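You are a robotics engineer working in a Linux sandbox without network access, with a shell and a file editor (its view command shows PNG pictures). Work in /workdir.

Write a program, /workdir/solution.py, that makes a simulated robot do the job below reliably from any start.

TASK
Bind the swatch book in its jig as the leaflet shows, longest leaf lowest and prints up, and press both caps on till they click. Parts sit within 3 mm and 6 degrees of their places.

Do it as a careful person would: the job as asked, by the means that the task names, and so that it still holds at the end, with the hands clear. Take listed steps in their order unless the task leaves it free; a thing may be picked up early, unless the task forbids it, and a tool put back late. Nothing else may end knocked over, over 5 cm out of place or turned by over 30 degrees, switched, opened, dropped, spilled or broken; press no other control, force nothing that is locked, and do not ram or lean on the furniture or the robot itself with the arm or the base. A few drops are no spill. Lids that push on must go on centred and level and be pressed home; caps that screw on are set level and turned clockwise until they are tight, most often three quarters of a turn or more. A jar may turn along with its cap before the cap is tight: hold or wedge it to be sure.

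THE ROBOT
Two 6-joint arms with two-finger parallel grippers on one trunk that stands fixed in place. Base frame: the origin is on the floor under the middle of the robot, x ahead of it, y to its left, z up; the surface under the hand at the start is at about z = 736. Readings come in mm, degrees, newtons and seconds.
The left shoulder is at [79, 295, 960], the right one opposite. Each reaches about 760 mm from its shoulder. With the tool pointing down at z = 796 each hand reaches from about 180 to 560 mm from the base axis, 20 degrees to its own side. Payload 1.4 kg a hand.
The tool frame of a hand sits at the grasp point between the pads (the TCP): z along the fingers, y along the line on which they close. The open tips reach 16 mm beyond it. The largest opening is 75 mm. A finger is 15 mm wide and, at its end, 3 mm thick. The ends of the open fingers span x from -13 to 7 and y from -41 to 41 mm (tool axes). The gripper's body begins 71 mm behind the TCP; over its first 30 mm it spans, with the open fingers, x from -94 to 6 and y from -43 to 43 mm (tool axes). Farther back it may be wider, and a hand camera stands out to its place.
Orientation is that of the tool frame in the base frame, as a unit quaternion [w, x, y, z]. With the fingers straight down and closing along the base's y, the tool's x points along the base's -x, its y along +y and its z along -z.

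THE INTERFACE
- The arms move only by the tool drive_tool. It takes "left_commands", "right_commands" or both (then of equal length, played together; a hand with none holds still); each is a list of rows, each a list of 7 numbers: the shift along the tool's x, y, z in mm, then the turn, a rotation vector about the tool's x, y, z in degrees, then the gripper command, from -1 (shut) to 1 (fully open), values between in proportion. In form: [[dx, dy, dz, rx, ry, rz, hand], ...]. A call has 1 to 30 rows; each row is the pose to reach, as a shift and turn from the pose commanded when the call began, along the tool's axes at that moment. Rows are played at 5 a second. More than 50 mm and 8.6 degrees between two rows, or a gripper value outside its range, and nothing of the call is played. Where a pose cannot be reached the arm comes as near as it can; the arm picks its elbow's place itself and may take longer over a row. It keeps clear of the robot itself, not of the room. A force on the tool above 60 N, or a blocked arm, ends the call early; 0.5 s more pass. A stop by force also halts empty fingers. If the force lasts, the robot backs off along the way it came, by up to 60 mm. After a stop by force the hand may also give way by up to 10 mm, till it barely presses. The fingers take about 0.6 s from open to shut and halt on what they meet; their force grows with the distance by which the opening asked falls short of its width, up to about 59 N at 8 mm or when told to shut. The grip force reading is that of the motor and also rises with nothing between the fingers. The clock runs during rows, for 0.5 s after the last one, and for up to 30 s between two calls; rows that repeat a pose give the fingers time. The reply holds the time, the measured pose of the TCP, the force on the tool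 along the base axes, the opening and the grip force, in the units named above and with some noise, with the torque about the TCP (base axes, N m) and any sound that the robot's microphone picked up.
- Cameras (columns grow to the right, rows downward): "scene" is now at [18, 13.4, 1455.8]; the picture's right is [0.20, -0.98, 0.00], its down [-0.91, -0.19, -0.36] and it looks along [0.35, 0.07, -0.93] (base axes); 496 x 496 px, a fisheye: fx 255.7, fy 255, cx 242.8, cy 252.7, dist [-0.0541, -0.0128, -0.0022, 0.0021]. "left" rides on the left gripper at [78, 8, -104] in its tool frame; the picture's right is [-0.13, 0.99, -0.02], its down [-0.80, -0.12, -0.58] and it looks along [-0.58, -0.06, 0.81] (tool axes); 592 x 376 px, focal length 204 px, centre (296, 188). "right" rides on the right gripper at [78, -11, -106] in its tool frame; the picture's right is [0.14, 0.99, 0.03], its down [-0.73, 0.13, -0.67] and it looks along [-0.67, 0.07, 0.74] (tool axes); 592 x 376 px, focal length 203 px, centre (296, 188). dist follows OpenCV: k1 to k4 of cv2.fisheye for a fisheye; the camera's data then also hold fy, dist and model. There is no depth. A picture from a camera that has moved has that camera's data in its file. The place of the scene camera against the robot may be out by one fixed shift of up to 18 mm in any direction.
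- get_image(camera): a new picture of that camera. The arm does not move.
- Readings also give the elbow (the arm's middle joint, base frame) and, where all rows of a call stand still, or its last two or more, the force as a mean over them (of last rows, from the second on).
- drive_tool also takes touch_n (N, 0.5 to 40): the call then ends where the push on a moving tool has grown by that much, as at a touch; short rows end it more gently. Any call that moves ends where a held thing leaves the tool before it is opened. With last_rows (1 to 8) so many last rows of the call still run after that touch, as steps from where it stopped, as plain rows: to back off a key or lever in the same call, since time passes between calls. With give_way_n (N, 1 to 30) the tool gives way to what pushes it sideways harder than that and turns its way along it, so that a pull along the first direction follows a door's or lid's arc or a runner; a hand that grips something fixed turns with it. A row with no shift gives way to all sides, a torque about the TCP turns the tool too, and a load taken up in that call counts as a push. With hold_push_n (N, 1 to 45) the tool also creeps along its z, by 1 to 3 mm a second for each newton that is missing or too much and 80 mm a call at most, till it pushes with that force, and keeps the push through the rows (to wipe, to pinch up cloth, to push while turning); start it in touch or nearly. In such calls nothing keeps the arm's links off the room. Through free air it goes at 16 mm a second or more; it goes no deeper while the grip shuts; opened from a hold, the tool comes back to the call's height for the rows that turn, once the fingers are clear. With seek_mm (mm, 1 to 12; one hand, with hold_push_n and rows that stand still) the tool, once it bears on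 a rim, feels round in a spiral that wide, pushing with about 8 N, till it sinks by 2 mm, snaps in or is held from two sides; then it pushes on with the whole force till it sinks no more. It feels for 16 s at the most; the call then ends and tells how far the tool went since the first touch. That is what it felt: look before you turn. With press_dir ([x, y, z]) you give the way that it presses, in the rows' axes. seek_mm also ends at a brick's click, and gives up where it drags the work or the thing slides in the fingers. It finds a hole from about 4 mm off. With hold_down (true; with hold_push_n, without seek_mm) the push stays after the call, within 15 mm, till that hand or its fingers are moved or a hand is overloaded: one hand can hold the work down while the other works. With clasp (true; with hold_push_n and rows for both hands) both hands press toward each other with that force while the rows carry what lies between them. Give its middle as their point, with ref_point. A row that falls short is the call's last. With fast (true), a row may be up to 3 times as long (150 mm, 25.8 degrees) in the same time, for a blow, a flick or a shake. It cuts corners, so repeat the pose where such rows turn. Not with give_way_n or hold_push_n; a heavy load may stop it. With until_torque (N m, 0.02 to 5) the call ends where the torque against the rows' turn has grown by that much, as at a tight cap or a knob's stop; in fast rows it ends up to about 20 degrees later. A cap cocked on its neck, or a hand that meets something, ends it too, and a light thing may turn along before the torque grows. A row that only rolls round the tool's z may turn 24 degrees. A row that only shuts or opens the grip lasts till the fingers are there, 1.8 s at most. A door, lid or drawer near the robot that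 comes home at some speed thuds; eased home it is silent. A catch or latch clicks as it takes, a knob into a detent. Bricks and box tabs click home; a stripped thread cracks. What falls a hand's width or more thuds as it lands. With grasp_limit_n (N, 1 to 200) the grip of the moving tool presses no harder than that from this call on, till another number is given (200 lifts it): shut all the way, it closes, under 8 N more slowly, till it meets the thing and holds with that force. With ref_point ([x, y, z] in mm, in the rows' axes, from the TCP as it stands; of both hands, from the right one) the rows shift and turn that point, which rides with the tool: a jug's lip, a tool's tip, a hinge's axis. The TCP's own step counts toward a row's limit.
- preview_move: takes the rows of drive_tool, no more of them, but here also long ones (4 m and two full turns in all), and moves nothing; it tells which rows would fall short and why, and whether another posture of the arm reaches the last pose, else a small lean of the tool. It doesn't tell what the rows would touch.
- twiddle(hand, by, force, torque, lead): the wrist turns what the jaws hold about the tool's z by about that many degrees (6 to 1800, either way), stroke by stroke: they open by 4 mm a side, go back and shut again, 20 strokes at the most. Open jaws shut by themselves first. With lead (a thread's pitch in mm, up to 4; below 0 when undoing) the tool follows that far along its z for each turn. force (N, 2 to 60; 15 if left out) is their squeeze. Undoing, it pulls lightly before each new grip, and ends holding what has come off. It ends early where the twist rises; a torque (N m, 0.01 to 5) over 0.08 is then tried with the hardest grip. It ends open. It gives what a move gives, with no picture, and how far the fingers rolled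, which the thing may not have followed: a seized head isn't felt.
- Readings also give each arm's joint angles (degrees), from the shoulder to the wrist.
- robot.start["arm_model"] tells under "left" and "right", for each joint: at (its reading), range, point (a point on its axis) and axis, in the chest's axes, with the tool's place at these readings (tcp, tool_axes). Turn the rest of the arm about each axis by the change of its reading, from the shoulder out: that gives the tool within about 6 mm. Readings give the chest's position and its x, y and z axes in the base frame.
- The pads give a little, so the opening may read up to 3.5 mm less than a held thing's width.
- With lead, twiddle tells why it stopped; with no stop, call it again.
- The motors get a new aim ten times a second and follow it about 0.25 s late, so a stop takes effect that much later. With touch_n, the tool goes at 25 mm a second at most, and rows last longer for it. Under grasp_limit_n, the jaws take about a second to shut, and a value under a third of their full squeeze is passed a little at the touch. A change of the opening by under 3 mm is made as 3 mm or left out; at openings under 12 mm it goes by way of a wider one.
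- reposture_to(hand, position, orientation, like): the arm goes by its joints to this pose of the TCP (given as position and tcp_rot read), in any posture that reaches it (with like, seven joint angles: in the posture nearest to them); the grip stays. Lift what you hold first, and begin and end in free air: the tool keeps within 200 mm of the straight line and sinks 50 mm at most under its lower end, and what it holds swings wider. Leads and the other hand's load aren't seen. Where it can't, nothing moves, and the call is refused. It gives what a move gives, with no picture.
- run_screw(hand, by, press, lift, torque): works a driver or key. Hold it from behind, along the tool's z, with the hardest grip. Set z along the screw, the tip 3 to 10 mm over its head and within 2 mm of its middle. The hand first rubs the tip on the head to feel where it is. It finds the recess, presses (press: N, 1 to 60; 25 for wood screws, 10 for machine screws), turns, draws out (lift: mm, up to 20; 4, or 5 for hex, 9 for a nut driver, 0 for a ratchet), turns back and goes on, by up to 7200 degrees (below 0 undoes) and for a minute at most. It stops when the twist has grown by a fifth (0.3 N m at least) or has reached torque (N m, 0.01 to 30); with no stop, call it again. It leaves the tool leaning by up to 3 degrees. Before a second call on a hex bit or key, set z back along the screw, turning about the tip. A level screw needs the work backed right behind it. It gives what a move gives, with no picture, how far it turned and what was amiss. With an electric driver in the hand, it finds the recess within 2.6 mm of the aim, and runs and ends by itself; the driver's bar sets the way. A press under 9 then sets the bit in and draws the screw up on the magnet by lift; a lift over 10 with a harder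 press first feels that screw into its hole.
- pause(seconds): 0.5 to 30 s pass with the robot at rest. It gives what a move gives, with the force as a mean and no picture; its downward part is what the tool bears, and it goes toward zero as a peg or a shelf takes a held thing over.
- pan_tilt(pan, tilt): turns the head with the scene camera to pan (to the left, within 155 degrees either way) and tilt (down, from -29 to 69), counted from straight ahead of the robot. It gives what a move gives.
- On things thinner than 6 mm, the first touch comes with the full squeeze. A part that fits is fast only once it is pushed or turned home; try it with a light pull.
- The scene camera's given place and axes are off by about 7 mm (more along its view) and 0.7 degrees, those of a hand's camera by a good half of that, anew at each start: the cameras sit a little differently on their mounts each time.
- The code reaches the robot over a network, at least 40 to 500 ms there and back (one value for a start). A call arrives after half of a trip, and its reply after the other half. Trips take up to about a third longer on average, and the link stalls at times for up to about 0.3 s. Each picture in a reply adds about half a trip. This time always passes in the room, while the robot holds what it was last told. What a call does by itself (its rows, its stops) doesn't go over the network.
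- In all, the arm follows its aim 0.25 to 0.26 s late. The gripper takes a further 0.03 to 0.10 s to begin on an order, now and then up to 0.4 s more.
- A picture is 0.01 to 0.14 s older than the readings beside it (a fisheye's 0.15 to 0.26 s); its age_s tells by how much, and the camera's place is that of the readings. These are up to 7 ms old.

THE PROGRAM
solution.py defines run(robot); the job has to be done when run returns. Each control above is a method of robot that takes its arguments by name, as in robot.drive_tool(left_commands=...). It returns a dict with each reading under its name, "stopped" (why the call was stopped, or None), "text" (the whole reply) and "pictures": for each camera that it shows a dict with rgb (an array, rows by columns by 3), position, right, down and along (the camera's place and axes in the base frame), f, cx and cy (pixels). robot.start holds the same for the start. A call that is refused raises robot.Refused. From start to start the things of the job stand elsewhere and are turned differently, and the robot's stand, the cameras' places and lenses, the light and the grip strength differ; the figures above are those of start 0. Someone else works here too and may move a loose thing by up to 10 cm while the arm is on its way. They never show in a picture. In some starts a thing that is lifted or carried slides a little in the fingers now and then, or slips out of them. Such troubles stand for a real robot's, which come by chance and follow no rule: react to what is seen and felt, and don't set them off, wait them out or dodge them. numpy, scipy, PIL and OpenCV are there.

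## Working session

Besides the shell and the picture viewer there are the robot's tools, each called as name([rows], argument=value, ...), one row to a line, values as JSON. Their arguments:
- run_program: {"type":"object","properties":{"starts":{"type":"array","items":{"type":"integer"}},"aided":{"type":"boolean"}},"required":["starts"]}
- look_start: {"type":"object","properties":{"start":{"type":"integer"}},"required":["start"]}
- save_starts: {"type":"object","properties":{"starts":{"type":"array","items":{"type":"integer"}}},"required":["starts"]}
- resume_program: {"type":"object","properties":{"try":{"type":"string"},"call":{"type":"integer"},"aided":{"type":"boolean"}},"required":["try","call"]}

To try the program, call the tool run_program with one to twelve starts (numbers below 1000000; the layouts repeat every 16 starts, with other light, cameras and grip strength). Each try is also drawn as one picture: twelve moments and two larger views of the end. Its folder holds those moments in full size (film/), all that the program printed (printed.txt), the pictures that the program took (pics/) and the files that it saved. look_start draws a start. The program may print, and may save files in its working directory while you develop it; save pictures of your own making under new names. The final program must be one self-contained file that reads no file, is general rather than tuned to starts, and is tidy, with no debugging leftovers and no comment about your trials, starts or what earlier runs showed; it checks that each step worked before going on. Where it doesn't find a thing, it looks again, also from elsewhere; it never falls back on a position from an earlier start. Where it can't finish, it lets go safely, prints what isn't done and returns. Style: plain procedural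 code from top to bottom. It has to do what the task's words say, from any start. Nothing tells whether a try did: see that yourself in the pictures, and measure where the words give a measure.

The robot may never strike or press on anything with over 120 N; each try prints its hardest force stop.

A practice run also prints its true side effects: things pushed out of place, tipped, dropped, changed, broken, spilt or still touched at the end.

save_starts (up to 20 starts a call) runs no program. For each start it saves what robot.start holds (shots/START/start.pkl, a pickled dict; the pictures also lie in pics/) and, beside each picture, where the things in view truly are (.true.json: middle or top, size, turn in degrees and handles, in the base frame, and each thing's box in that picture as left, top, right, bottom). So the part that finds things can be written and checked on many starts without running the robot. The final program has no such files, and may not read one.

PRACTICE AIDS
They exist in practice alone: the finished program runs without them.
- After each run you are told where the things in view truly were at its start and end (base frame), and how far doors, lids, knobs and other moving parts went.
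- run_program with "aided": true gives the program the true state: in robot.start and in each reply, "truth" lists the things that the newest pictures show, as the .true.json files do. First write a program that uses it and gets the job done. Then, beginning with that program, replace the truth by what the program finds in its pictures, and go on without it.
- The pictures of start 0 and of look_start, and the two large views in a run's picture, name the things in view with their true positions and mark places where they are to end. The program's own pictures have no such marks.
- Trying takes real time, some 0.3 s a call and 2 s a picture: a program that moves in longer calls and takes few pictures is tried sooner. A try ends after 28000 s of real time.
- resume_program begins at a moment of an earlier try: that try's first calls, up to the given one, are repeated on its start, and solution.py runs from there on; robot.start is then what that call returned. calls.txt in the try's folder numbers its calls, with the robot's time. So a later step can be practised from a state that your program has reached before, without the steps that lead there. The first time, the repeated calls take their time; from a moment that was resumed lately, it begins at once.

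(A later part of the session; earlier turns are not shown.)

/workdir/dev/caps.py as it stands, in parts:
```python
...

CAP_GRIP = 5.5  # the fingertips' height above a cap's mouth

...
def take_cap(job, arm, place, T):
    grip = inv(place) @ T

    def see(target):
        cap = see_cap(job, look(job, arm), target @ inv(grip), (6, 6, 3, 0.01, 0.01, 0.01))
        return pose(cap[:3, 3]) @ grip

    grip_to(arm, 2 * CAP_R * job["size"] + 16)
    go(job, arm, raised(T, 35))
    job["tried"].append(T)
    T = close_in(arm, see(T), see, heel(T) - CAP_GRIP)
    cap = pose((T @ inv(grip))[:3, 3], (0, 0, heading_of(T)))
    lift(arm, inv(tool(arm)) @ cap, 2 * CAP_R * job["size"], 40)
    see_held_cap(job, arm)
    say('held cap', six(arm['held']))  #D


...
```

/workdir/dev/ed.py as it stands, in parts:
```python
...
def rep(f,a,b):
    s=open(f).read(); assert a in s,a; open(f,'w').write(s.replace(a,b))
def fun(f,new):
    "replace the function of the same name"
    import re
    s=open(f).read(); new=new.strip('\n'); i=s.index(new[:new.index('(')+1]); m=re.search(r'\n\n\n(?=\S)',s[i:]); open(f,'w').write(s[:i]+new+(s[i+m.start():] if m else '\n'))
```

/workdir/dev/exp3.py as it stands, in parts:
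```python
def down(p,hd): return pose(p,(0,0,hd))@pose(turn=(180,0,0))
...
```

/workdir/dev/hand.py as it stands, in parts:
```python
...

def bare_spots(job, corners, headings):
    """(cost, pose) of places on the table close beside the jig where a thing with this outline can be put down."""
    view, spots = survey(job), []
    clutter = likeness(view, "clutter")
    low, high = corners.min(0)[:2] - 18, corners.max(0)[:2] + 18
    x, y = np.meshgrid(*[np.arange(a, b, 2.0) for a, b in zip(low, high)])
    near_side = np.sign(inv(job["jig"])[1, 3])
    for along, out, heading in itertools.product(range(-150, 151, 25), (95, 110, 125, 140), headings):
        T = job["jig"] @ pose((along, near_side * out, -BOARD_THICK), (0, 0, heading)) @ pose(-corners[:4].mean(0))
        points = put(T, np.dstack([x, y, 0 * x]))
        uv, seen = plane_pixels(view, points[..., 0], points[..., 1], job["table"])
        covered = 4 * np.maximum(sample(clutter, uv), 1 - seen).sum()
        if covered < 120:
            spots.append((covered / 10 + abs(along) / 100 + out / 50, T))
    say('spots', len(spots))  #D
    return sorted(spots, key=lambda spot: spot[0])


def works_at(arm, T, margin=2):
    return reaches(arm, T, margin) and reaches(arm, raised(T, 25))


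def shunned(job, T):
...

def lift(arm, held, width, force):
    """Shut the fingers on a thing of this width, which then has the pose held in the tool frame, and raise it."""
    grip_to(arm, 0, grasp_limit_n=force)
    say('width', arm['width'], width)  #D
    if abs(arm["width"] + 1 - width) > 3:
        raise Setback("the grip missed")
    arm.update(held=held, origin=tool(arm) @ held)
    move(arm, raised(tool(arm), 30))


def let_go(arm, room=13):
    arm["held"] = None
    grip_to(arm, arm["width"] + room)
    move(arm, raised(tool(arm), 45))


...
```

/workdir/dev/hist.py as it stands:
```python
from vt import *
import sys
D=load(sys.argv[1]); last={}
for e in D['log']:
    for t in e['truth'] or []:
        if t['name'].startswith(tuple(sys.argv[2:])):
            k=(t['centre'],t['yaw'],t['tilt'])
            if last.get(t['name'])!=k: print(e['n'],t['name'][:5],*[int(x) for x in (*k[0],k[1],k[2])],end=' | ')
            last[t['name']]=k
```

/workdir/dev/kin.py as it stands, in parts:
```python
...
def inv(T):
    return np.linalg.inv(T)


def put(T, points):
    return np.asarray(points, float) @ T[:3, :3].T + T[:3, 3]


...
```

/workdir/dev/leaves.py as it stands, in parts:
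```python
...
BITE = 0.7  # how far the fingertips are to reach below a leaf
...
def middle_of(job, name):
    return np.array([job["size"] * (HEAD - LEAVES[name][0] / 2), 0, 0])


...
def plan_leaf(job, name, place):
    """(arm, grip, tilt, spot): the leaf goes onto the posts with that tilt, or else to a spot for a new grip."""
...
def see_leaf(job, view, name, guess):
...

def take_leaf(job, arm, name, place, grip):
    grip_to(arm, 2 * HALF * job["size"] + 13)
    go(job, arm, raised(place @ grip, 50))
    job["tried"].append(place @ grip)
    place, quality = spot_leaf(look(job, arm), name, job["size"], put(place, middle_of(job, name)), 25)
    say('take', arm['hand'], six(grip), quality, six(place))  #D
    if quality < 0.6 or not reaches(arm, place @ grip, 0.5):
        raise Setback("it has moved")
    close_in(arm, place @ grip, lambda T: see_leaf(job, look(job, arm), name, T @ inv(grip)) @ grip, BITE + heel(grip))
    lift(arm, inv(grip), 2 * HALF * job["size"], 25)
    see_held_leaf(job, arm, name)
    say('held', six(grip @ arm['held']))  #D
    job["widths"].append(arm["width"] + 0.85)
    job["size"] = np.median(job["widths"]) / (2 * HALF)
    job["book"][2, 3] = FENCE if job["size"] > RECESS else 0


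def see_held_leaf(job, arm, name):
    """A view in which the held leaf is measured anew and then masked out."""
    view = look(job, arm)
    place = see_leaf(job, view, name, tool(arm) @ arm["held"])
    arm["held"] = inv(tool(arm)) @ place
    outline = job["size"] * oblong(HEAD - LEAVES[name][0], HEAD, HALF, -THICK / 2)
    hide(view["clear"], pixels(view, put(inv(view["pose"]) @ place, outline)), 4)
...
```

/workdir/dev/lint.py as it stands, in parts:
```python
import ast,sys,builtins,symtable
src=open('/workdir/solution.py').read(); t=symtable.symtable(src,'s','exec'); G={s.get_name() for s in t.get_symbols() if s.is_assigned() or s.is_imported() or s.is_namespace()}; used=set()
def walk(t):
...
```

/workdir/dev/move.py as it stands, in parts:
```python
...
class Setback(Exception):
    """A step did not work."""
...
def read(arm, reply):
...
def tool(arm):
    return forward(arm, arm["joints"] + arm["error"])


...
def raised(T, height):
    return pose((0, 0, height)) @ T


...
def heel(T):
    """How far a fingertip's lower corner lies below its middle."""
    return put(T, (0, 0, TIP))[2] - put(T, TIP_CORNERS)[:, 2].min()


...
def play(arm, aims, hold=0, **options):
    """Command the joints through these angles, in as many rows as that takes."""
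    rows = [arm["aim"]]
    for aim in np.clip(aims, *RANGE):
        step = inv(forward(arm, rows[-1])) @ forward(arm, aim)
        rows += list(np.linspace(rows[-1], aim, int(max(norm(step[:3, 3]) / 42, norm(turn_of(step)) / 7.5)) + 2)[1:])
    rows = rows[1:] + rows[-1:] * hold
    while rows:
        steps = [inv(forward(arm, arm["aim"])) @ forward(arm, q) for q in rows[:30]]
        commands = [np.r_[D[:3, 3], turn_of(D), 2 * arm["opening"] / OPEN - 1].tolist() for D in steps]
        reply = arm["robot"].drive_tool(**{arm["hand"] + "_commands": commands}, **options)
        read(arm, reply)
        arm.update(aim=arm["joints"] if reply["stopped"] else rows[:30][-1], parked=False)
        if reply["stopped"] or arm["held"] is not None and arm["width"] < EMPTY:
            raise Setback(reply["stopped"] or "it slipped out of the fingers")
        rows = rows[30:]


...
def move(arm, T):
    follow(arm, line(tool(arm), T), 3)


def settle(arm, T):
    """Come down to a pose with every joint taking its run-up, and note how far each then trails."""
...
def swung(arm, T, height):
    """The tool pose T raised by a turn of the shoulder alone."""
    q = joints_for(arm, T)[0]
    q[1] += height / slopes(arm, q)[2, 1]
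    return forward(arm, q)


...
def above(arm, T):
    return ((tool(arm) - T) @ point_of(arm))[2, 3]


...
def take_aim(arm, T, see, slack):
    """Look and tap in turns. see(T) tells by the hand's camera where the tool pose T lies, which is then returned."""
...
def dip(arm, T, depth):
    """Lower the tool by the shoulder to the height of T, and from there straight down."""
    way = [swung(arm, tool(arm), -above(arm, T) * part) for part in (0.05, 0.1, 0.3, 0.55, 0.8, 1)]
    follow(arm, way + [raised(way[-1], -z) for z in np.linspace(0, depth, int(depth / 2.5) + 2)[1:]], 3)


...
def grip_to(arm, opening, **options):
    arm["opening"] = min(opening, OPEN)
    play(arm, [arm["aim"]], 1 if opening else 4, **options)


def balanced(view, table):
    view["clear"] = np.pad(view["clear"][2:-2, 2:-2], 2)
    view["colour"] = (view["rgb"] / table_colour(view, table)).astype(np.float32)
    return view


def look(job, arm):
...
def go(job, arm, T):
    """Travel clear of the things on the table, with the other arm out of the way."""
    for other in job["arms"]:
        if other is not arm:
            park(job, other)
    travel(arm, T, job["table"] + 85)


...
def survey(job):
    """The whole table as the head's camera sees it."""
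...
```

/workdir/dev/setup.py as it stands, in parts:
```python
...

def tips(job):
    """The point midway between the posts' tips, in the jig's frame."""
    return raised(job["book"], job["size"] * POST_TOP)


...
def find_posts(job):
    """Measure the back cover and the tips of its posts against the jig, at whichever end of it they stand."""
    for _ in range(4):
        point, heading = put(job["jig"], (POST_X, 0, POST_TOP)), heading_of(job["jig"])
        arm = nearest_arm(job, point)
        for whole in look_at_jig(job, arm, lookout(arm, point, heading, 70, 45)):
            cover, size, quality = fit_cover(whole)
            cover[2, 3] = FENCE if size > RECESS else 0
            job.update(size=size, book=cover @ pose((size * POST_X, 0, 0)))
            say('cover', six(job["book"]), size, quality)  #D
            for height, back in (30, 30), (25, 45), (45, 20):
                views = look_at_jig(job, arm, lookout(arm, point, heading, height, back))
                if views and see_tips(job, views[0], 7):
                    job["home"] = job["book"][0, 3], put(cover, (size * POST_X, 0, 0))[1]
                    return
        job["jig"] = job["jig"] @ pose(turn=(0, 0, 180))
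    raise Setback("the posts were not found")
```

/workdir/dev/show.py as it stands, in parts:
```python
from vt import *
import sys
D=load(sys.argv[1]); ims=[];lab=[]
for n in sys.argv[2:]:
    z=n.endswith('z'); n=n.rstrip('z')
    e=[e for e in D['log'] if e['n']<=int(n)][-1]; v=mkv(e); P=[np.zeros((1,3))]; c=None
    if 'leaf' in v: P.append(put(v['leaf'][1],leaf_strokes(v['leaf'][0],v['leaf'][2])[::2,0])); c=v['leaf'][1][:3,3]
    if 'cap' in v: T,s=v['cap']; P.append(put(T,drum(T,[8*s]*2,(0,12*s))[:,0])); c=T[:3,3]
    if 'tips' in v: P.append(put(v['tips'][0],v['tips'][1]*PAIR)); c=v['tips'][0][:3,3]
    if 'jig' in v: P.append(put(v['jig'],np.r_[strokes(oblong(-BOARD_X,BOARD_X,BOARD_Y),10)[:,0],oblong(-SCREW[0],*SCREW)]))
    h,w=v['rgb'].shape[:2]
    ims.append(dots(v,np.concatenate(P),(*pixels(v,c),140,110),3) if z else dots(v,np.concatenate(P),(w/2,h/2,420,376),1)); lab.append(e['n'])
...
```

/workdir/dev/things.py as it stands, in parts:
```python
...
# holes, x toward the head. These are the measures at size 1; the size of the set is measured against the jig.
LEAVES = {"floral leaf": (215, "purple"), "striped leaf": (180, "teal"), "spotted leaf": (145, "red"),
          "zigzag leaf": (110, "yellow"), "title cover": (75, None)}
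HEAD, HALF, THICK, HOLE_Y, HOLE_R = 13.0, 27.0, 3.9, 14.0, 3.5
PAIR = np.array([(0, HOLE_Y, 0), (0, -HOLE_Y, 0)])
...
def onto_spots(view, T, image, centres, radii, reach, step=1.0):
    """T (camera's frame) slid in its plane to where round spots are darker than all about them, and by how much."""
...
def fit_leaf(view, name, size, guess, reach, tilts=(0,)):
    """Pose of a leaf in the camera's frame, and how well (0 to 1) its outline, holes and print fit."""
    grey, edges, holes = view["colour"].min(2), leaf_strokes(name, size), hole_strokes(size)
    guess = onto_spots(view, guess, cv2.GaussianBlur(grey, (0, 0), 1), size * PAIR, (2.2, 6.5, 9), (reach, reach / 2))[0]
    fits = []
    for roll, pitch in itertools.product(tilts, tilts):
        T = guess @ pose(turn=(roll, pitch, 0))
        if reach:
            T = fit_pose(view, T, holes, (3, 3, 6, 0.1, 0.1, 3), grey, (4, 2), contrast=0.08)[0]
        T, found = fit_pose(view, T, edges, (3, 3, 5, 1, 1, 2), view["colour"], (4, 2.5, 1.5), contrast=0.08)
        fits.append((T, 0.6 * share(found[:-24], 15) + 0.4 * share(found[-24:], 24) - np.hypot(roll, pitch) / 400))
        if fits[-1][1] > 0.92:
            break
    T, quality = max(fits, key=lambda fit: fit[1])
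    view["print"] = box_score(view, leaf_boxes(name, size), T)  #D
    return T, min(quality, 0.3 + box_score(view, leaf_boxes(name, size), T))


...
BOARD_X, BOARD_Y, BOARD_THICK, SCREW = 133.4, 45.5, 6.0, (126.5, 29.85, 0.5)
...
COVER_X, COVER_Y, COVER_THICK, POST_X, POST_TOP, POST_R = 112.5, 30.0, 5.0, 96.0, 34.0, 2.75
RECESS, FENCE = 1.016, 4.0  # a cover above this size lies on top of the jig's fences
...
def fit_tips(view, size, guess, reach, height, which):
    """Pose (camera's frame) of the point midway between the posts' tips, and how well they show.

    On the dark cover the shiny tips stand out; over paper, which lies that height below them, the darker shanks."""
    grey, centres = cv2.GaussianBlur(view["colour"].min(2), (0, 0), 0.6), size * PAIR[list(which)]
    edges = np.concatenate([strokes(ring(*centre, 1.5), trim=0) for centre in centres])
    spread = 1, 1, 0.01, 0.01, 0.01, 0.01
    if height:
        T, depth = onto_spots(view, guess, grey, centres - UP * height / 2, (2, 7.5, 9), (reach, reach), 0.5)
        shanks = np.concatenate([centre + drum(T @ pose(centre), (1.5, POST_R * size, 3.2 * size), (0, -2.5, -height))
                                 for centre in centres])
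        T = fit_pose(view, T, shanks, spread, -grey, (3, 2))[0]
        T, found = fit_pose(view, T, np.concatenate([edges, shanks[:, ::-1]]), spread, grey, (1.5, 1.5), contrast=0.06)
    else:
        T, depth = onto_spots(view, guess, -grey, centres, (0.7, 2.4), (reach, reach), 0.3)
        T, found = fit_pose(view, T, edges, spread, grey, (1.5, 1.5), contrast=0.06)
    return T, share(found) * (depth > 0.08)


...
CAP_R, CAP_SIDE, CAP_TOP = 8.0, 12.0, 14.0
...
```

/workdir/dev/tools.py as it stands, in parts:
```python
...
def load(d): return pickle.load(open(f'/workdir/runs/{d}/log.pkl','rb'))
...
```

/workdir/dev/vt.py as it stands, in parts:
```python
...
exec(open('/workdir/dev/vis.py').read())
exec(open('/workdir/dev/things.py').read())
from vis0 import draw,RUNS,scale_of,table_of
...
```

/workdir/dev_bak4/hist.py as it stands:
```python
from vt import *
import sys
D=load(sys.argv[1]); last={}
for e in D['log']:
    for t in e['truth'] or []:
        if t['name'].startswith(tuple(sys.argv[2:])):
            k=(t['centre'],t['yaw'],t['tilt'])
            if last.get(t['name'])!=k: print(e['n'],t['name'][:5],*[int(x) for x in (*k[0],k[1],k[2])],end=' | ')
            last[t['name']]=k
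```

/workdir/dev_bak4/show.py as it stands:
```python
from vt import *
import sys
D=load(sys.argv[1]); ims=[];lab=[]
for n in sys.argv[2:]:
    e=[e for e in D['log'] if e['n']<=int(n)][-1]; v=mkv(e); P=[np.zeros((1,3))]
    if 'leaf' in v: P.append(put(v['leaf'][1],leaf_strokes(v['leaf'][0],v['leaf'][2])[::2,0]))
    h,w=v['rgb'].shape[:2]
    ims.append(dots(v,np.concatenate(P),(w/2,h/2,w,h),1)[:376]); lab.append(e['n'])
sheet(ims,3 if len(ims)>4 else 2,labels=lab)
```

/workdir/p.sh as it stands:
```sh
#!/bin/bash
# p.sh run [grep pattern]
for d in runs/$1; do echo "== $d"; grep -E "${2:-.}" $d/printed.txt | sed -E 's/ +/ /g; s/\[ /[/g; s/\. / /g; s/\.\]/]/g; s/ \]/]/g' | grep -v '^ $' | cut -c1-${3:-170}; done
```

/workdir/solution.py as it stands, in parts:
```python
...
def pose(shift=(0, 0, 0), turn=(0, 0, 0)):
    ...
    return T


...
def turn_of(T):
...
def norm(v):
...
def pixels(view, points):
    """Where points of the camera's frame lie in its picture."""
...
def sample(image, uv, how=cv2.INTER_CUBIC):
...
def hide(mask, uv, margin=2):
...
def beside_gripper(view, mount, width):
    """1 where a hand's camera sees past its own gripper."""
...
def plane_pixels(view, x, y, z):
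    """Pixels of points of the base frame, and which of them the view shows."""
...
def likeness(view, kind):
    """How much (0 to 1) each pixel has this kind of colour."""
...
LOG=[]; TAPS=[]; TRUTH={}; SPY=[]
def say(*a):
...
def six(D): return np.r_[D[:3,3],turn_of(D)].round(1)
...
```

View /workdir/pics/a.png

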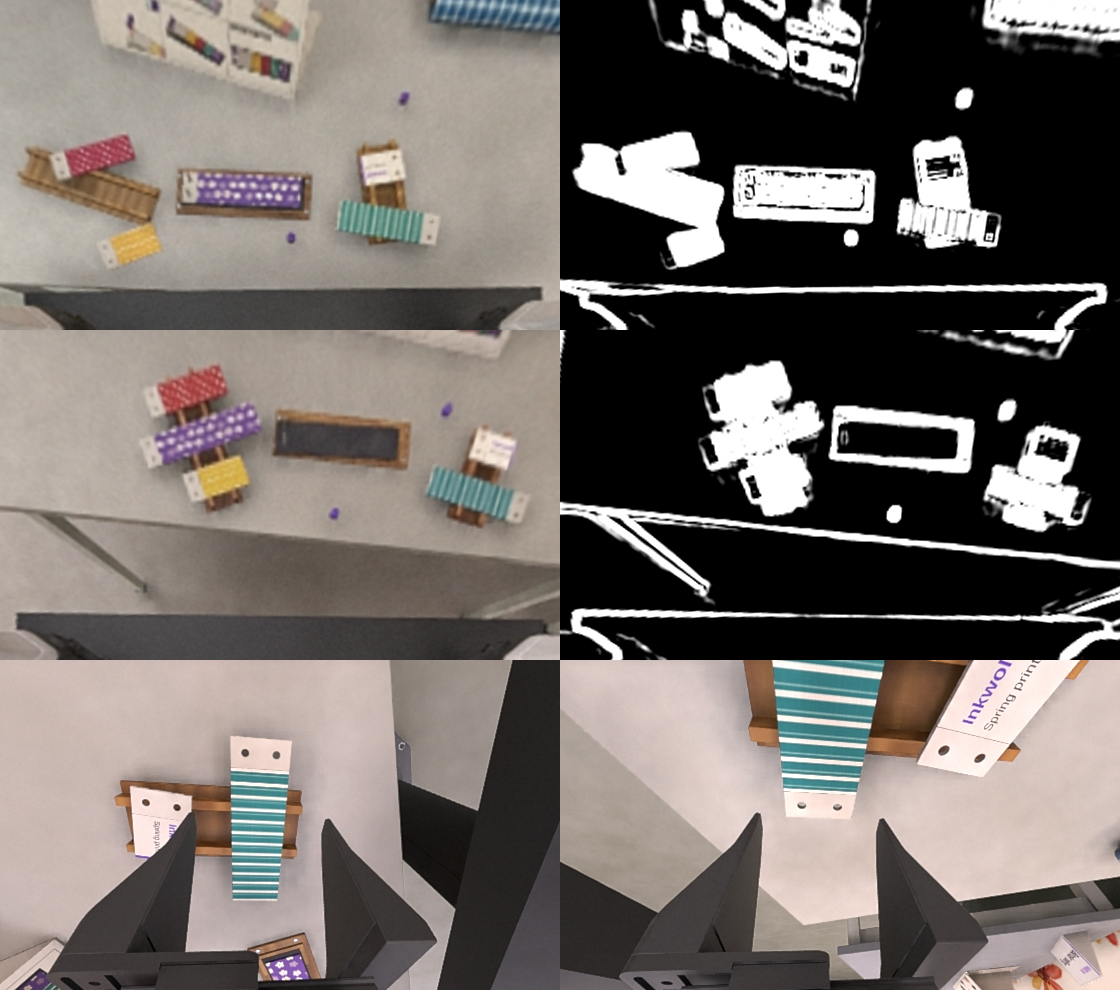

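```bash
cd /workdir/dev; python3 - <<'P'
from vt import *
D=load('022_start13')
for e in D['log']:
    if 'cap' in e and (516<=e['n']<=560 or 404<e['n']<432): print(e['n'],'cap %.1f tool %.1f'%((e['pose']@e['cap'][0])[2,3]-e['table'],put(e['pose']@inv(e['mount']),(0,0,15.7))[2]-e['table']),e['joints'][1:4],e.get('said',[''])[0][:12])
T=sum((load(d)['taps'] for d in ('022_start13','022_start0','022_start2')),[])
need=np.array([t[3] for t in T]); mv=np.array([t[6]-t[2] for t in T])
for j in (3,4,5):
    k=need[:,j]!=0; print(j,k.sum(),'err sd',(mv-need)[k,j].std().round(2),'rms need',need[k,j].std().round(2),'idle sd',mv[~k,j].std().round(3))
print(mv[:,:3].std(0),len(T))
P
python3 hist.py 022_start13 back long short
```

```text
408 cap -2.3 tool 34.5 [70.93 35.78 78.35] 
411 cap -3.3 tool 15.7 [70.44 40.58 71.96]  hover [ -1.
416 cap -2.8 tool 16.2 [70.42 40.47 71.52]  hover [ -2.
419 cap -2.6 tool 16.1 [70.42 40.51 71.73]  hover [ -2.
421 cap -3.1 tool 4.9 [71.8  40.52 71.72]  high 2.53 [
424 cap -3.3 tool 11.8 [71.02 40.43 71.85]  hover [-3. 
428 cap -2.6 tool 13.3 [70.98 40.31 71.86]  hover [ -1.
430 cap -3.5 tool 3.6 [72.27 40.19 72.13]  high 1.65 [
516 cap -3.1 tool 67.8 [61.75 44.72 71.77] found cap 1 
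520 cap -2.3 tool 39.1 [72.61 34.46 81.15] 
523 cap -1.6 tool 16.6 [72.86 38.99 75.8 ]  hover [ -0.
526 cap -1.0 tool 17.8 [72.56 39.48 75.39]  hover [  0.
528 cap -1.1 tool 1.5 [74.7  39.39 75.68]  high -2.96 
531 cap -1.8 tool 18.3 [72.07 40.09 74.56]  hover [  0.
534 cap -0.6 tool 0.6 [74.61 39.56 75.17]  high -4.37 
537 cap -1.1 tool 16.6 [72.05 40.59 74.6 ]  hover [  1.
539 cap -0.8 tool 2.2 [74.02 40.26 74.93]  high -2.49 
542 cap -1.4 tool 12.1 [72.7  40.36 74.88]  hover [ 1.3
544 cap -0.9 tool 8.2 [73.1  40.53 74.75]  high 3.6 [ 
547 cap -1.9 tool 65.1 [61.65 45.48 70.63] found cap 1 
551 cap -2.3 tool 41.1 [67.74 43.57 75.48] 
554 cap -2.6 tool 15.8 [68.38 47.88 69.61]  hover [ -0.
557 cap -2.3 tool 5.0 [69.65 48.17 69.38]  high 1.86 [
560 cap 22.2 tool 29.5 [67.87 46.15 73.68] held cap [ -
3 119 err sd 0.3 rms need 0.34 idle sd 0.128
4 101 err sd 0.15 rms need 0.36 idle sd 0.055
5 22 err sd 0.13 rms need 0.31 idle sd 0.042
[0.05 0.17 0.32] 131
4 short 538 -362 755 -63 0 | 4 long  538 334 755 -68 0 | 8 back  528 3 767 -93 0 | 82 back  529 3 768 -93 0 | 86 back  529 3 767 -93 0 | 116 short 533 -363 755 -65 0 | 198 long  538 334 755 -67 0 | 206 long  537 334 755 -67 0 | 211 long  535 333 755 -67 0 | 250 back  529 4 767 -93 0 | 276 long  532 331 755 -67 0 | 301 back  529 3 767 -93 0 | 305 back  529 4 767 -93 0 | 
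```

```bash
cd /workdir/dev && python3 - <<'P'
from ed import *
fun('hand.py','''
def bare_spots(job, corners, headings):
    """(cost, pose) of places on the table close beside the jig where a thing with this outline can be put down."""
    view, half = survey(job), np.array([340, 200])
    x, y = np.meshgrid(*[np.arange(-h, h, 2.0) for h in half])
    uv, seen = plane_pixels(view, *put(job["jig"], np.dstack([x, y, 0 * x - BOARD_THICK])).transpose(2, 0, 1))
    bare = cv2.medianBlur((seen * (sample(likeness(view, "clutter"), uv) < 0.7)).astype(np.uint8), 3)
    room = 2 * cv2.distanceTransform(np.pad(bare[1:-1, 1:-1], 1), cv2.DIST_L2, 5)
    x, y = np.meshgrid(*np.linspace(corners.min(0)[:2], corners.max(0)[:2], 40).T)
    body, spots = np.dstack([x, y, 0 * x]), []
    for along, side, heading in itertools.product(range(-200, 201, 20), (1, -1), headings):
        row = []
        for out in range(80, 161, 4):
            T = pose((along, side * out, -BOARD_THICK), (0, 0, heading)) @ pose(-corners[:4].mean(0))
            margin = sample(room, (put(T, body)[..., :2] + half) / 2, cv2.INTER_LINEAR).min()
            behind = side * inv(job["jig"])[1, 3] < 0
            if margin > 4:
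                row.append((25 / min(margin, 25) + abs(along) / 100 + out / 100 + 2 * behind, job["jig"] @ T))
        spots += sorted(row, key=lambda spot: spot[0])[:1]
    say('spots', len(spots))  #D
    return sorted(spots, key=lambda spot: spot[0])
''')
fun('hand.py','''
def close_in(arm, T, see, slack, floor):
    """Bring the open fingers down onto a grip. What the thing lies on may stop them as far above it as floor."""
    extra = 0.5
    for _ in range(7):
        settle(arm, swung(arm, T, 13))
        T = take_aim(arm, T, see, 1.0)
        dip(arm, raised(T, -extra), 0)
        T = see(T)
        off, high = inv(T) @ tool(arm), above(arm, T)
        say(' high', high, six(off), floor, extra)  #D
        if -slack < high < max(slack + 0.4, (extra > 1.4) * (floor + 1)) and (abs(off[:2, 3]) < (3.5, 2.5)).all():
            return T
        if extra > 3 and high > slack:
            break
        extra += np.clip(0.5 * high, -1.5, 1.5)
    raise Setback("the fingers did not get into place")
''')
fun('hand.py','''
def lift(arm, held):
    """Raise what the fingers grip, which has the pose held in the tool frame."""
    arm.update(held=held, origin=tool(arm) @ held)
    move(arm, raised(tool(arm), 30))
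''')
rep('hand.py','def lift(','''def pinch(arm, width, force):
    """Shut the fingers on a thing of about this width. Returns its measured width."""
    grip_to(arm, 0, grasp_limit_n=force)
    say('width', arm['width'], width)  #D
    if abs(arm["width"] + GIVE - width) > 3:
        raise Setback("the grip missed")
    return arm["width"] + GIVE


def lift(''')
rep('hand.py','''posts' tips

''','''posts' tips
GIVE = 0.85  # the opening reads this much less than a held thing's width

''')
fun('leaves.py','''
def take_leaf(job, arm, name, place, grip):
    """Pick a leaf up by its long edges. Distances in pictures go by the set's size, so the first grip just gauges it."""
    def see(T):
        return see_leaf(job, look(job, arm), name, T @ inv(grip)) @ grip

    job["tried"].append(place @ grip)
    grip_to(arm, 2 * HALF * job["size"] + 14)
    go(job, arm, raised(place @ grip, 45))
    T = see(place @ grip)
    say('take', arm['hand'], six(grip), LOG[-1]['q'], six(T @ inv(grip)))  #D
    if not job["widths"]:
        close_in(arm, raised(T, -2), lambda T: raised(see(raised(T, 2)), -2), 2.3, BITE + heel(grip) + 5)
        set_size(job, pinch(arm, 2 * HALF * job["size"], 25) / (2 * HALF))
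        let_go(arm, 15)
        T = see(T)
    close_in(arm, T, see, 1.5, BITE + heel(grip))
    job["widths"].append(pinch(arm, 2 * HALF * job["size"], 25))
    set_size(job, np.median(job["widths"]) / (2 * HALF))
    lift(arm, inv(grip))
    see_held_leaf(job, arm, name)
    say('held', six(grip @ arm['held']))  #D
''')
rep('setup.py','def tips(job):','''def set_size(job, size):
    job["size"] = size
    job["book"][2, 3] = FENCE if size > RECESS else 0


def tips(job):''')
rep('setup.py','''            cover[2, 3] = FENCE if size > RECESS else 0
            job.update(size=size, book=cover @ pose((size * POST_X, 0, 0)))
''','''            job["book"] = cover @ pose((size * POST_X, 0, 0))
            set_size(job, size)
''')
rep('caps.py','see(T), see, heel(T) - CAP_GRIP)','see(T), see, 2.3, 0)')
rep('caps.py','''    lift(arm, inv(tool(arm)) @ cap, 2 * CAP_R * job["size"], 40)
''','''    pinch(arm, 2 * CAP_R * job["size"], 40)
    lift(arm, inv(tool(arm)) @ cap)
''')
rep('caps.py','CAP_GRIP = 5.5','CAP_GRIP = 6.0')
rep('things.py','''    guess = onto_spots(view, guess, cv2.GaussianBlur(grey, (0, 0), 1), size * PAIR, (2.2, 6.5, 9), (reach, reach / 2))[0]
''','''    smooth = cv2.GaussianBlur(grey, (0, 0), 1)
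    guess = onto_spots(view, guess, smooth, size * PAIR, (2.2, 6.5, 9), (reach, min(reach, 9)))[0]
''')
rep('move.py','''        rows += list(np.linspace(rows[-1], aim, int(max(norm(step[:3, 3]) / 42, norm(turn_of(step)) / 7.5)) + 2)[1:])
''','''        count = max(norm(step[:3, 3]) / 42, norm(turn_of(step)) / 7.5, abs(aim - rows[-1]).max() / 7.5)
        rows += list(np.linspace(rows[-1], aim, int(count) + 2)[1:])
''')
P
cd /workdir && ./build.sh setup hand leaves caps job dbg && python3 dev/lint.py
cat > dev/off.py <<'P'
"offline access to the built solution with a logged job"
import sys,pickle,time
from tools import *
S={}; exec(open('/workdir/solution.py').read(),S); globals().update({k:v for k,v in S.items() if not k.startswith('__')})
class N: n=0
S['SPY'].append(N)
def mkv(e,job=None):
    v=dict(e); v['rgb']=cv2.imdecode(e['rgb'],1)
    v['clear']=beside_gripper(v,e['mount'],e['width']) if 'mount' in e else np.ones(v['rgb'].shape[:2],np.float32)
    if job and 'mount' not in e and job['leaflet'] is not None: hide(v["clear"], pixels(v, put(inv(v["pose"]), job["leaflet"])))
    return balanced(v,e['table'])
def at(D,n): return mkv([e for e in D['log'] if e['n']<=n][-1],D['job'])
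P
cd dev; python3 - <<'P'
from off import *
for d,n,name,p in ('022_start0',110,'striped leaf',[284.7,-293.6,758.4,-1.7,-0.8,-98.4]),('022_start15',42,'floral leaf',[495,253.1,765.7,2.4,-0.4,109]),('022_start15',42,'striped leaf',[395,-458,760,0,0,-107]):
    D=load(d); job=D['job']; job['tried']=[]; S['survey']=lambda j: at(D,n); t=time.time()
    a,g,tilt,spot=plan_leaf(job,name,pose(p[:3],p[3:])); print(a['hand'],six(g),six(spot),put(inv(job['jig'])@spot,middle_of(job,name)),time.time()-t)
    a,g,tilt,spot=plan_leaf(job,name,spot); print(a['hand'],six(g),tilt,spot)
P
```

```text
unused {'CAP_TOP'}
long [504, 1113, 1134, 1287, 1309, 1409, 1413, 1415, 1419, 1425, 1427, 1430] 1442 lines
#0 spots 73
right [-34.1   0.   10.3 178.5   0.   23.5] [467.9 127.8 741.8   0.    0.  102.5] [ -20.   -116.     -1.79] 0.6496667861938477
left [-41.4   0.   10.7 179.8   0.    7.9] 0 None
#0 spots 51
left [-34.6   0.    9.9 177.3  -0.  -31.3] [454.7 -52.8 744.3   0.    0.   83.9] [-40.    92.    -1.84] 0.4749171733856201
right [-41.4   0.   10.8 179.8   0.    7.9] 0 NoneTraceback (most recent call last):
  File "<stdin>", line 4, in <module>
  File "<string>", line 1411, in six
TypeError: 'NoneType' object is not subscriptable
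```

run_program(starts=[0,15,2,3,6,7,11,12], aided=true)

```text
start 0: the simulator could not run this start; take another

start 15: the program ran to its end; ended at 1650 s after 665 calls; force stops 0; side effects: book zigzag is still touched; picture: runs/023_start15/film.png
truly, at the start (base frame, mm): floral swatch leaf middle [529.0, 156.0, 757.0], turned -70.0 degrees; striped swatch leaf middle [421.0, -378.0, 757.0], turned 73.0 degrees; spotted swatch leaf middle [613.0, 187.0, 757.0], turned -70.0 degrees; zigzag swatch leaf middle [444.0, 126.0, 757.0], turned -70.0 degrees; title cover middle [510.0, -408.0, 757.0], turned -108.0 degrees; post cap middle [598.0, -326.0, 741.0], turned -83.0 degrees; post cap middle [389.0, -105.0, 741.0], turned -170.0 degrees; short leaf rest middle [465.0, -391.0, 744.0], turned -107.0 degrees; long leaf rest middle [529.0, 156.0, 744.0], turned -70.0 degrees
truly, at the end (base frame, mm): floral swatch leaf middle [531.0, -106.0, 751.0], turned -93.0 degrees; striped swatch leaf middle [533.0, -87.0, 755.0], turned -92.0 degrees; spotted swatch leaf middle [533.0, -69.0, 760.0], turned -92.0 degrees; zigzag swatch leaf middle [538.0, -52.0, 793.0], turned -92.0 degrees; post cap middle [389.0, -105.0, 741.0], turned -170.0 degrees; back cover middle [531.0, -108.0, 762.0], turned -93.0 degrees; long leaf rest middle [545.0, 174.0, 745.0], turned -71.0 degrees; leaflet middle [843.0, -230.0, 871.0], turned -101.0 degrees; short leaf rest middle [465.0, -391.0, 744.0], turned -107.0 degrees

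start 2: the program ran to its end; ended at 725 s after 339 calls; force stops 0; side effects: none; picture: runs/023_start2/film.png
truly, at the start (base frame, mm): floral swatch leaf middle [289.0, 464.0, 757.0], turned -73.0 degrees; striped swatch leaf middle [372.0, -198.0, 759.0], turned 75.0 degrees; spotted swatch leaf middle [375.0, 490.0, 754.0], turned -72.0 degrees; zigzag swatch leaf middle [202.0, 438.0, 750.0], turned -75.0 degrees; title cover middle [465.0, -223.0, 759.0], turned 68.0 degrees; post cap middle [443.0, 72.0, 744.0], turned -15.0 degrees; post cap middle [281.0, 13.0, 744.0], turned 123.0 degrees; long leaf rest middle [346.0, 455.0, 746.0], turned -108.0 degrees; short leaf rest middle [417.0, -210.0, 747.0], turned -105.0 degrees; back cover middle [371.0, 123.0, 760.0], turned -83.0 degrees
truly, at the end (base frame, mm): floral swatch leaf middle [370.0, 125.0, 750.0], turned -83.0 degrees; striped swatch leaf middle [368.0, 143.0, 754.0], turned -83.0 degrees; spotted swatch leaf middle [367.0, 160.0, 758.0], turned -83.0 degrees; zigzag swatch leaf middle [203.0, 439.0, 749.0], turned -75.0 degrees; title cover middle [465.0, -223.0, 759.0], turned 68.0 degrees; long leaf rest middle [353.0, 457.0, 746.0], turned -110.0 degrees; short leaf rest middle [417.0, -210.0, 747.0], turned -105.0 degrees

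start 3: the program ran to its end; ended at 1270 s after 516 calls; force stops 0; side effects: none; picture: runs/023_start3/film.png
truly, at the start (base frame, mm): floral swatch leaf middle [348.0, 452.0, 769.0], turned -90.0 degrees; striped swatch leaf middle [431.0, -168.0, 766.0], turned 96.0 degrees; spotted swatch leaf middle [441.0, 451.0, 769.0], turned -90.0 degrees; zigzag swatch leaf middle [255.0, 456.0, 769.0], turned -112.0 degrees; title cover middle [507.0, -180.0, 766.0], turned 77.0 degrees; post cap middle [336.0, -68.0, 752.0], turned -131.0 degrees; post cap middle [501.0, -87.0, 752.0], turned 106.0 degrees; long leaf rest middle [348.0, 452.0, 756.0], turned -90.0 degrees; back cover middle [415.0, 135.0, 768.0], turned -83.0 degrees; short leaf rest middle [466.0, -172.0, 755.0], turned -103.0 degrees
truly, at the end (base frame, mm): floral swatch leaf middle [415.0, 137.0, 758.0], turned -84.0 degrees; striped swatch leaf middle [412.0, 154.0, 762.0], turned -83.0 degrees; spotted swatch leaf middle [410.0, 170.0, 766.0], turned -84.0 degrees; zigzag swatch leaf middle [408.0, 187.0, 770.0], turned -84.0 degrees; title cover middle [407.0, 203.0, 774.0], turned -84.0 degrees; post cap middle [418.0, 228.0, 784.0], turned -175.0 degrees; post cap middle [391.0, 225.0, 784.0], turned 135.0 degrees; long leaf rest middle [349.0, 451.0, 756.0], turned -90.0 degrees

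start 6: the program ran to its end; ended at 1288 s after 505 calls; force stops 0; side effects: none; picture: runs/023_start6/film.png
truly, at the start (base frame, mm): floral swatch leaf middle [433.0, 346.0, 755.0], turned -106.0 degrees; striped swatch leaf middle [360.0, -192.0, 755.0], turned 97.0 degrees; spotted swatch leaf middle [519.0, 321.0, 755.0], turned -106.0 degrees; zigzag swatch leaf middle [336.0, 392.0, 755.0], turned -121.0 degrees; title cover middle [471.0, -172.0, 755.0], turned -88.0 degrees; post cap middle [398.0, -63.0, 741.0], turned -162.0 degrees; post cap middle [493.0, -291.0, 741.0], turned -6.0 degrees; long leaf rest middle [433.0, 346.0, 743.0], turned -106.0 degrees; short leaf rest middle [423.0, -173.0, 743.0], turned -85.0 degrees
truly, at the end (base frame, mm): floral swatch leaf middle [451.0, 69.0, 747.0], turned -85.0 degrees; striped swatch leaf middle [449.0, 87.0, 751.0], turned -84.0 degrees; spotted swatch leaf middle [447.0, 103.0, 755.0], turned -85.0 degrees; zigzag swatch leaf middle [446.0, 121.0, 758.0], turned -84.0 degrees; title cover middle [444.0, 138.0, 762.0], turned -85.0 degrees; post cap middle [428.0, 161.0, 772.0], turned -43.0 degrees; post cap middle [455.0, 164.0, 772.0], turned -27.0 degrees; long leaf rest middle [437.0, 345.0, 743.0], turned -105.0 degrees; short leaf rest middle [419.0, -172.0, 743.0], turned -85.0 degrees

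start 7: the program ran to its end; ended at 1410 s after 545 calls; force stops 0; side effects: none; picture: runs/023_start7/film.png
truly, at the start (base frame, mm): floral swatch leaf middle [390.0, 205.0, 753.0], turned -84.0 degrees; striped swatch leaf middle [365.0, -394.0, 754.0], turned 124.0 degrees; spotted swatch leaf middle [476.0, 214.0, 753.0], turned -84.0 degrees; zigzag swatch leaf middle [327.0, 161.0, 753.0], turned -75.0 degrees; title cover middle [451.0, -346.0, 754.0], turned 125.0 degrees; post cap middle [361.0, -201.0, 739.0], turned -78.0 degrees; post cap middle [610.0, -286.0, 739.0], turned 99.0 degrees; back cover middle [433.0, -65.0, 754.0], turned -87.0 degrees; short leaf rest middle [414.0, -375.0, 742.0], turned -54.0 degrees; long leaf rest middle [408.0, 185.0, 741.0], turned -74.0 degrees
truly, at the end (base frame, mm): floral swatch leaf middle [433.0, -63.0, 745.0], turned -87.0 degrees; striped swatch leaf middle [432.0, -46.0, 748.0], turned -87.0 degrees; spotted swatch leaf middle [431.0, -30.0, 752.0], turned -87.0 degrees; zigzag swatch leaf middle [430.0, -13.0, 756.0], turned -87.0 degrees; title cover middle [429.0, 2.0, 759.0], turned -87.0 degrees; post cap middle [414.0, 25.0, 769.0], turned -137.0 degrees; post cap middle [440.0, 26.0, 769.0], turned 158.0 degrees; short leaf rest middle [414.0, -374.0, 742.0], turned -54.0 degrees; long leaf rest middle [407.0, 185.0, 741.0], turned -74.0 degrees

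start 11: the program ran to its end; ended at 1553 s after 800 calls; force stops 0; side effects: none; picture: runs/023_start11/film.png
truly, at the start (base frame, mm): floral swatch leaf middle [490.0, 263.0, 771.0], turned -67.0 degrees; striped swatch leaf middle [450.0, -300.0, 771.0], turned 111.0 degrees; spotted swatch leaf middle [572.0, 298.0, 771.0], turned -67.0 degrees; zigzag swatch leaf middle [394.0, 239.0, 771.0], turned -80.0 degrees; title cover middle [539.0, -267.0, 771.0], turned -56.0 degrees; post cap middle [351.0, 10.0, 756.0], turned -2.0 degrees; post cap middle [754.0, -247.0, 756.0], turned 69.0 degrees; short leaf rest middle [494.0, -284.0, 759.0], turned -69.0 degrees; long leaf rest middle [490.0, 263.0, 759.0], turned -67.0 degrees
truly, at the end (base frame, mm): floral swatch leaf middle [491.0, 19.0, 766.0], turned -107.0 degrees; striped swatch leaf middle [498.0, 36.0, 770.0], turned -105.0 degrees; spotted swatch leaf middle [547.0, 48.0, 775.0], turned -65.0 degrees; zigzag swatch leaf middle [393.0, 239.0, 771.0], turned -80.0 degrees; title cover middle [539.0, -267.0, 771.0], turned -56.0 degrees; post cap middle [351.0, 10.0, 756.0], turned -2.0 degrees; short leaf rest middle [494.0, -284.0, 759.0], turned -69.0 degrees; long leaf rest middle [490.0, 263.0, 759.0], turned -67.0 degrees

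start 12: the simulator could not run this start; take another
```

```bash
cd /workdir; ls runs | grep 023; ls runs/023_start0 runs/023_start12; ./p.sh '023_start2' . 110 | sed -n '/CHECKPOINT zig/,$p' | head -14;  ./p.sh '023_start11' 'SETBACK|REPLY|bound|entered|tips|take|Error|quality| cover \[|down' 90 | head -60
```

```text
023_start0
023_start11
023_start12
023_start15
023_start2
023_start3
023_start6
023_start7
runs/023_start0:
pics
printed.txt
solution.py

runs/023_start12:
pics
printed.txt
solution.py
#224 CHECKPOINT zigzag leaf
#227 scene zigzag leaf [(0.95, array([222., 371])), (0.8, array([203., 490])), (0.63, array([221., 346])), (0.
#229 found zigzag leaf 0.897 [180.1 491.5 758.4 -13.4 -19.5 104]
#231 spots 233
#233 REPLY ["left hand out of reach, approached as far as the arm can: row 15 (row 15: the arm would meet the 
#234 take left [-38.6 -0 11 -0 -175 -0] 0.898 [176.6 494.4 758 -13.1 -20.5 103.9]
#240 REPLY ["left hand out of reach, approached as far as the arm can: row 1 (row 1: the arm would meet the ro
#247 hover [-17.1 -23.2 -34.2 3.8 -5.3 2.2] taps 9
#258 hover [-4.9 -25.2 -54.7 3 -4 2.1] taps 9
#269 hover [-4.5 -26.3 -55.6 3.9 -3.7 2] taps 9
#280 hover [-4.9 -25.4 -55.8 3.5 -4 2] taps 9
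#281 REPLY ["left hand out of reach, approached as far as the arm can: row 4 (row 4: the arm would meet the ro
#282 high 62.7 [-3.6 -26 -57.2 2.9 -3.4 1.5] 1.57 0.5
#295 hover [-56.7 -69.1 -76 12.1 -19.2 8.1] taps 9
== runs/023_start11
#4 REPLY ['taken']
#27 cover [92.9 -7.8 4 0 0 -5.5] 1.04 0.905
#29 tips [92.97 -8.81] 0.792 [0, 1]
#39 take left [-41.4 0 10.9 179.8 0 7.9] 0.963 [455.6 351.2 775.5 1.6 0.6 113.6]
#66 tips [93.15 -8.62] 0.75 [0, 1]
#111 entered [1.7 2.3 -7.9 -1.7 -1.6 0.1]
#113 down -3.31
#117 bound floral leaf 0.848 [0.1 -0 -0.2 0.2 0.2 -0.3] 1.06
#117 tips [93.45 -9.12] 0.812 [0, 1]
#131 take right [-32.7 0 10.6 179.3 0 15.7] 0.971 [469.6 -385.2 771.1 -0.7 0 -68.9]
#157 take left [-40 0 10.9 180 0 0] 0.965 [350.9 -30.2 756.7 1.9 -0.3 103.8]
#172 tips [93.8 -9.11] 0.775 [0, 1]
#192 entered [1.7 3.9 -12.2 0.5 -0.9 -0.1]
#194 down -0.844
#198 down -4.09
#202 bound striped leaf 0.735 [0.4 -2.9 0.7 -0.2 1.7 -0.3] 1.06
#202 tips [93.75 -12.51] 0.684 [0, 1]
#212 take left [-20 0 10.9 180 0 0] 0.958 [548.1 349.6 779.5 0.3 -0 114.4]
#286 SETBACK the fingers did not get into place
#295 take left [-20 0 10.9 180 0 0] 0.941 [549.6 350.5 779.1 0.6 0 114]
#360 tips [94.21 -12.54] 0.592 [0, 1]
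#408 entered [10.6 23.5 0.6 5.6 -6.7 -0]
#411 tips [99.38 -12.91] 0 [0, 1]
#429 entered [0.4 1.3 -6.9 0.3 -5 -0.8]
#431 down -2.97
#434 down -3.1
#438 bound spotted leaf 0.338 [1.3 0.5 3.5 0.4 0.9 1.1] 1.06
#440 bound spotted leaf 0.286 [1.3 0.4 4.2 0.4 0.6 1] 1.06
#442 bound spotted leaf 0.327 [1.7 0.6 5.3 0.7 0.2 1.2] 1.06
#446 bound spotted leaf 0.294 [1.1 0.6 3.5 0.6 0.6 1.2] 1.06
#448 bound spotted leaf 0.391 [1.2 0.8 4 0.3 0.7 1.1] 1.06
#450 bound spotted leaf 0.396 [1.2 0.7 3.3 0.6 0.8 1] 1.06
#453 take left [-50 0 10.9 180 0 0] 0.761 [488.3 101.9 780.1 -0.4 2.9 86.4]
#470 tips [87.35 -15.9] 0 [1]
#515 entered [-0.6 0.1 -1 1.2 -4.7 -0.6]
#517 entered [-0.6 -0.1 -1.1 2.4 -5.3 -0.8] again
#520 tips [92.85 -15.55] 0 [1]
#546 entered [-0.2 0.7 0.8 0 -2.4 -0.2]
#549 tips [91.46 -15.62] 0 [1]
#578 entered [-1.3 -1.3 2.5 -4.3 -7.9 1.6]
#581 tips [94.98 -16.18] 0 [1]
#587 entered [2 -0.5 0.1 -0.6 -1.3 0]
#590 tips [96.99 -16.2] 0 [1]
#612 entered [-0.3 1.2 -0 -0.5 -1.9 0.1]
#615 tips [90.88 -15.83] 0 [1]
#639 entered [0.1 -0.9 0.3 0 -1.5 -0.1]
#642 tips [96.59 -16.11] 0 [1]
#660 entered [-1.4 0.7 -0.2 -0.4 -1.9 -0]
#663 tips [93.57 -16.05] 0 [1]
#682 entered [1.9 0.1 0.3 -0.1 -1.6 -0]
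#684 SETBACK it did not go over the posts
#693 bound spotted leaf 0.197 [2.3 -1.6 7.1 1.1 -1 0.1] 1.06
#695 bound spotted leaf 0.233 [1 -1.7 8.7 0.1 -1.8 -0] 1.06
#697 bound spotted leaf 0.237 [2.6 -1.4 8.7 0.6 -1.2 -0.2] 1.06
#700 take left [-20 0 10.9 180 0 0] 0.916 [489.2 101 802.6 6.2 -6.6 88.5]
#777 leaf quality 0.477
#777 SETBACK not where it was expected
#782 SETBACK out of reach
#788 SETBACK out of reach
```

```bash
cd /workdir && tail -c 300 runs/023_start0/printed.txt; echo; tail -c 300 runs/023_start12/printed.txt; echo; grep -m2 'out of reach' runs/023_start2/printed.txt;  ./p.sh '023_start11' 'calib|hover|high|entered|held' 64 | awk -F'[# ]' '$2<30 || $2>165 && $2<250 || $2>355 && $2<440' | paste - - ; cd dev; python3 hist.py 023_start11 back spot | cut -c1-900; python3 show.py 023_start11 202 408 411 429 438 450
```

```text
   0.1  20.4 177.9   0.2  23.7]
#399  tips [103.1   -0.15] 0.638 [0, 1]
#406  hover [-2.7 -1.6  6.1 -0.4  0.  -0.3] taps 4
#407  hover [-3.3 -0.6  5.9 -0.4  0.7  0.1] taps 0
#409  entered [-0.5 -0.3 -4.4 -0.3  0.2  0.1]
#411  press 8 [-1.2, 0.8, 6.0] [-3.3 -0.6 -8.8 -0.5  0.3  0.1] [-1.6  0.  20.3]

array([ 500., -211.])), (0.6, array([ 446., -123.])), (0.44, array([ 496., -389.])), (0.44, array([ 436., -201.]))]
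#408 found title cover 1 [ 443.5 -295.4  769.8   -0.6   -0.2  -95.8]
#411 spots 153
#415 take right [-32.7   0.   10.9 179.3   0.   15.7] 1 [ 444.8 -294.   769.4   -0.4   -0.6  -95.9]

#233 REPLY ["left hand out of reach, approached as far as the arm can: row 15 (row 15: the arm would meet the robot's body; short by 11.0 mm and 3.0 degrees)"]
#240 REPLY ["left hand out of reach, approached as far as the arm can: row 1 (row 1: the arm would meet the robot's body; short by 5.0 mm and 1.0 degrees)"]
#25 calib [-2.21 -0.9 1.07 -2.68 -2.45 1.55 -0.38 0.72 -0.38 2.4	#168 held [-5 1.1 -1.7 -0.3 1.5 1.4]
#185 hover [-1.8 -1.8 18.2 -1.5 0.3 0.4] taps 9	#189 hover [-2.2 -8.1 19.6 -2.6 0 -0] taps 3
#190 hover [-2.8 -5.4 21 -2.1 0.2 -0.2] taps 0	#192 entered [1.7 3.9 -12.2 0.5 -0.9 -0.1]
#197 hover [2 2.1 -0 0.9 0.2 0.2] taps 3	#198 hover [0.3 -0.3 -0 0.4 0.2 -0.1] taps 0
#222 hover [-1.6 3.1 -21.6 -2.1 -0.9 -0.5] taps 7	#228 hover [-2.5 7.7 -22.5 -3.2 -1 0.1] taps 5
#229 hover [-3.2 7.1 -24.1 -2.8 -1.1 0.1] taps 0	#231 high -8.47 [1.7 -4.5 8.6 0.6 0.2 0.1] 0.7 0.5
#237 hover [3.1 1 -4.3 0.1 0.3 -0.3] taps 3	#239 hover [-1.2 3.1 -5.5 -0.6 -2.2 -0.5] taps 1
#241 high 2.04 [1.2 -1.2 -2 0.7 -0.6 0] 0.7 -1	#356 held [0.1 0.3 5.7 -0.4 1.8 0.5]
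#373 hover [-2.9 -3.7 13.8 -1.8 -0.4 -0.3] taps 9	#384 hover [0.8 -0.6 21.7 -0.4 -3.4 -0.7] taps 9
#395 hover [-0.4 -3.2 17.5 -0.9 -3 0.1] taps 9	#406 hover [2.5 5.6 14 0.6 -4.1 -0.2] taps 9
#408 entered [10.6 23.5 0.6 5.6 -6.7 -0]	#417 hover [-6.1 -0.7 14.2 -0.9 -2 -0.4] taps 3
#422 hover [-1.6 -5.3 18.9 -3.2 -2.1 0.6] taps 4	#426 hover [-1.6 -4.2 17.2 -2.9 -1.6 -0] taps 3
#427 hover [-2.4 -5.6 19.9 -3.1 -1.6 -0.1] taps 0	#429 entered [0.4 1.3 -6.9 0.3 -5 -0.8]
#433 hover [1.4 -0.5 0 0.2 -1.1 -0.3] taps 2	#434 hover [0.8 -0.4 -0 0.5 -1 -0.3] taps 0
4 spott 572 298 771 -67 0 | 8 back  484 0 776 -98 0 | 111 back  483 1 776 -97 0 | 113 back  483 0 776 -98 0 | 117 back  484 0 776 -98 0 | 192 back  482 3 776 -97 0 | 194 back  482 2 776 -97 0 | 198 back  483 1 776 -98 0 | 202 back  486 1 776 -99 0 | 251 spott 573 298 771 -67 0 | 339 spott 572 298 771 -67 0 | 356 spott 575 297 803 -67 0 | 360 spott 490 16 814 -98 2 | 363 spott 496 37 812 -98 3 | 374 spott 493 41 819 -97 2 | 385 spott 497 40 815 -97 3 | 396 spott 488 44 810 -97 2 | 408 spott 472 54 794 -97 6 | 411 spott 500 22 810 -97 3 | 414 spott 493 34 813 -97 3 | 418 spott 498 38 815 -97 5 | 423 spott 496 38 813 -97 4 | 427 spott 498 37 816 -97 4 | 429 spott 492 41 788 -97 3 | 429 back  485 3 776 -98 0 | 431 spott 490 40 783 -97 2 | 431 back  484 2 776 -97 0 | 434 spott 489 39 783 -97 2 | 434 back  484 1 776 -97 0 | 438 spott 486 42 774 -94 0 | 438 back  480 3 776 -96 0 | 468 spott 485
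```

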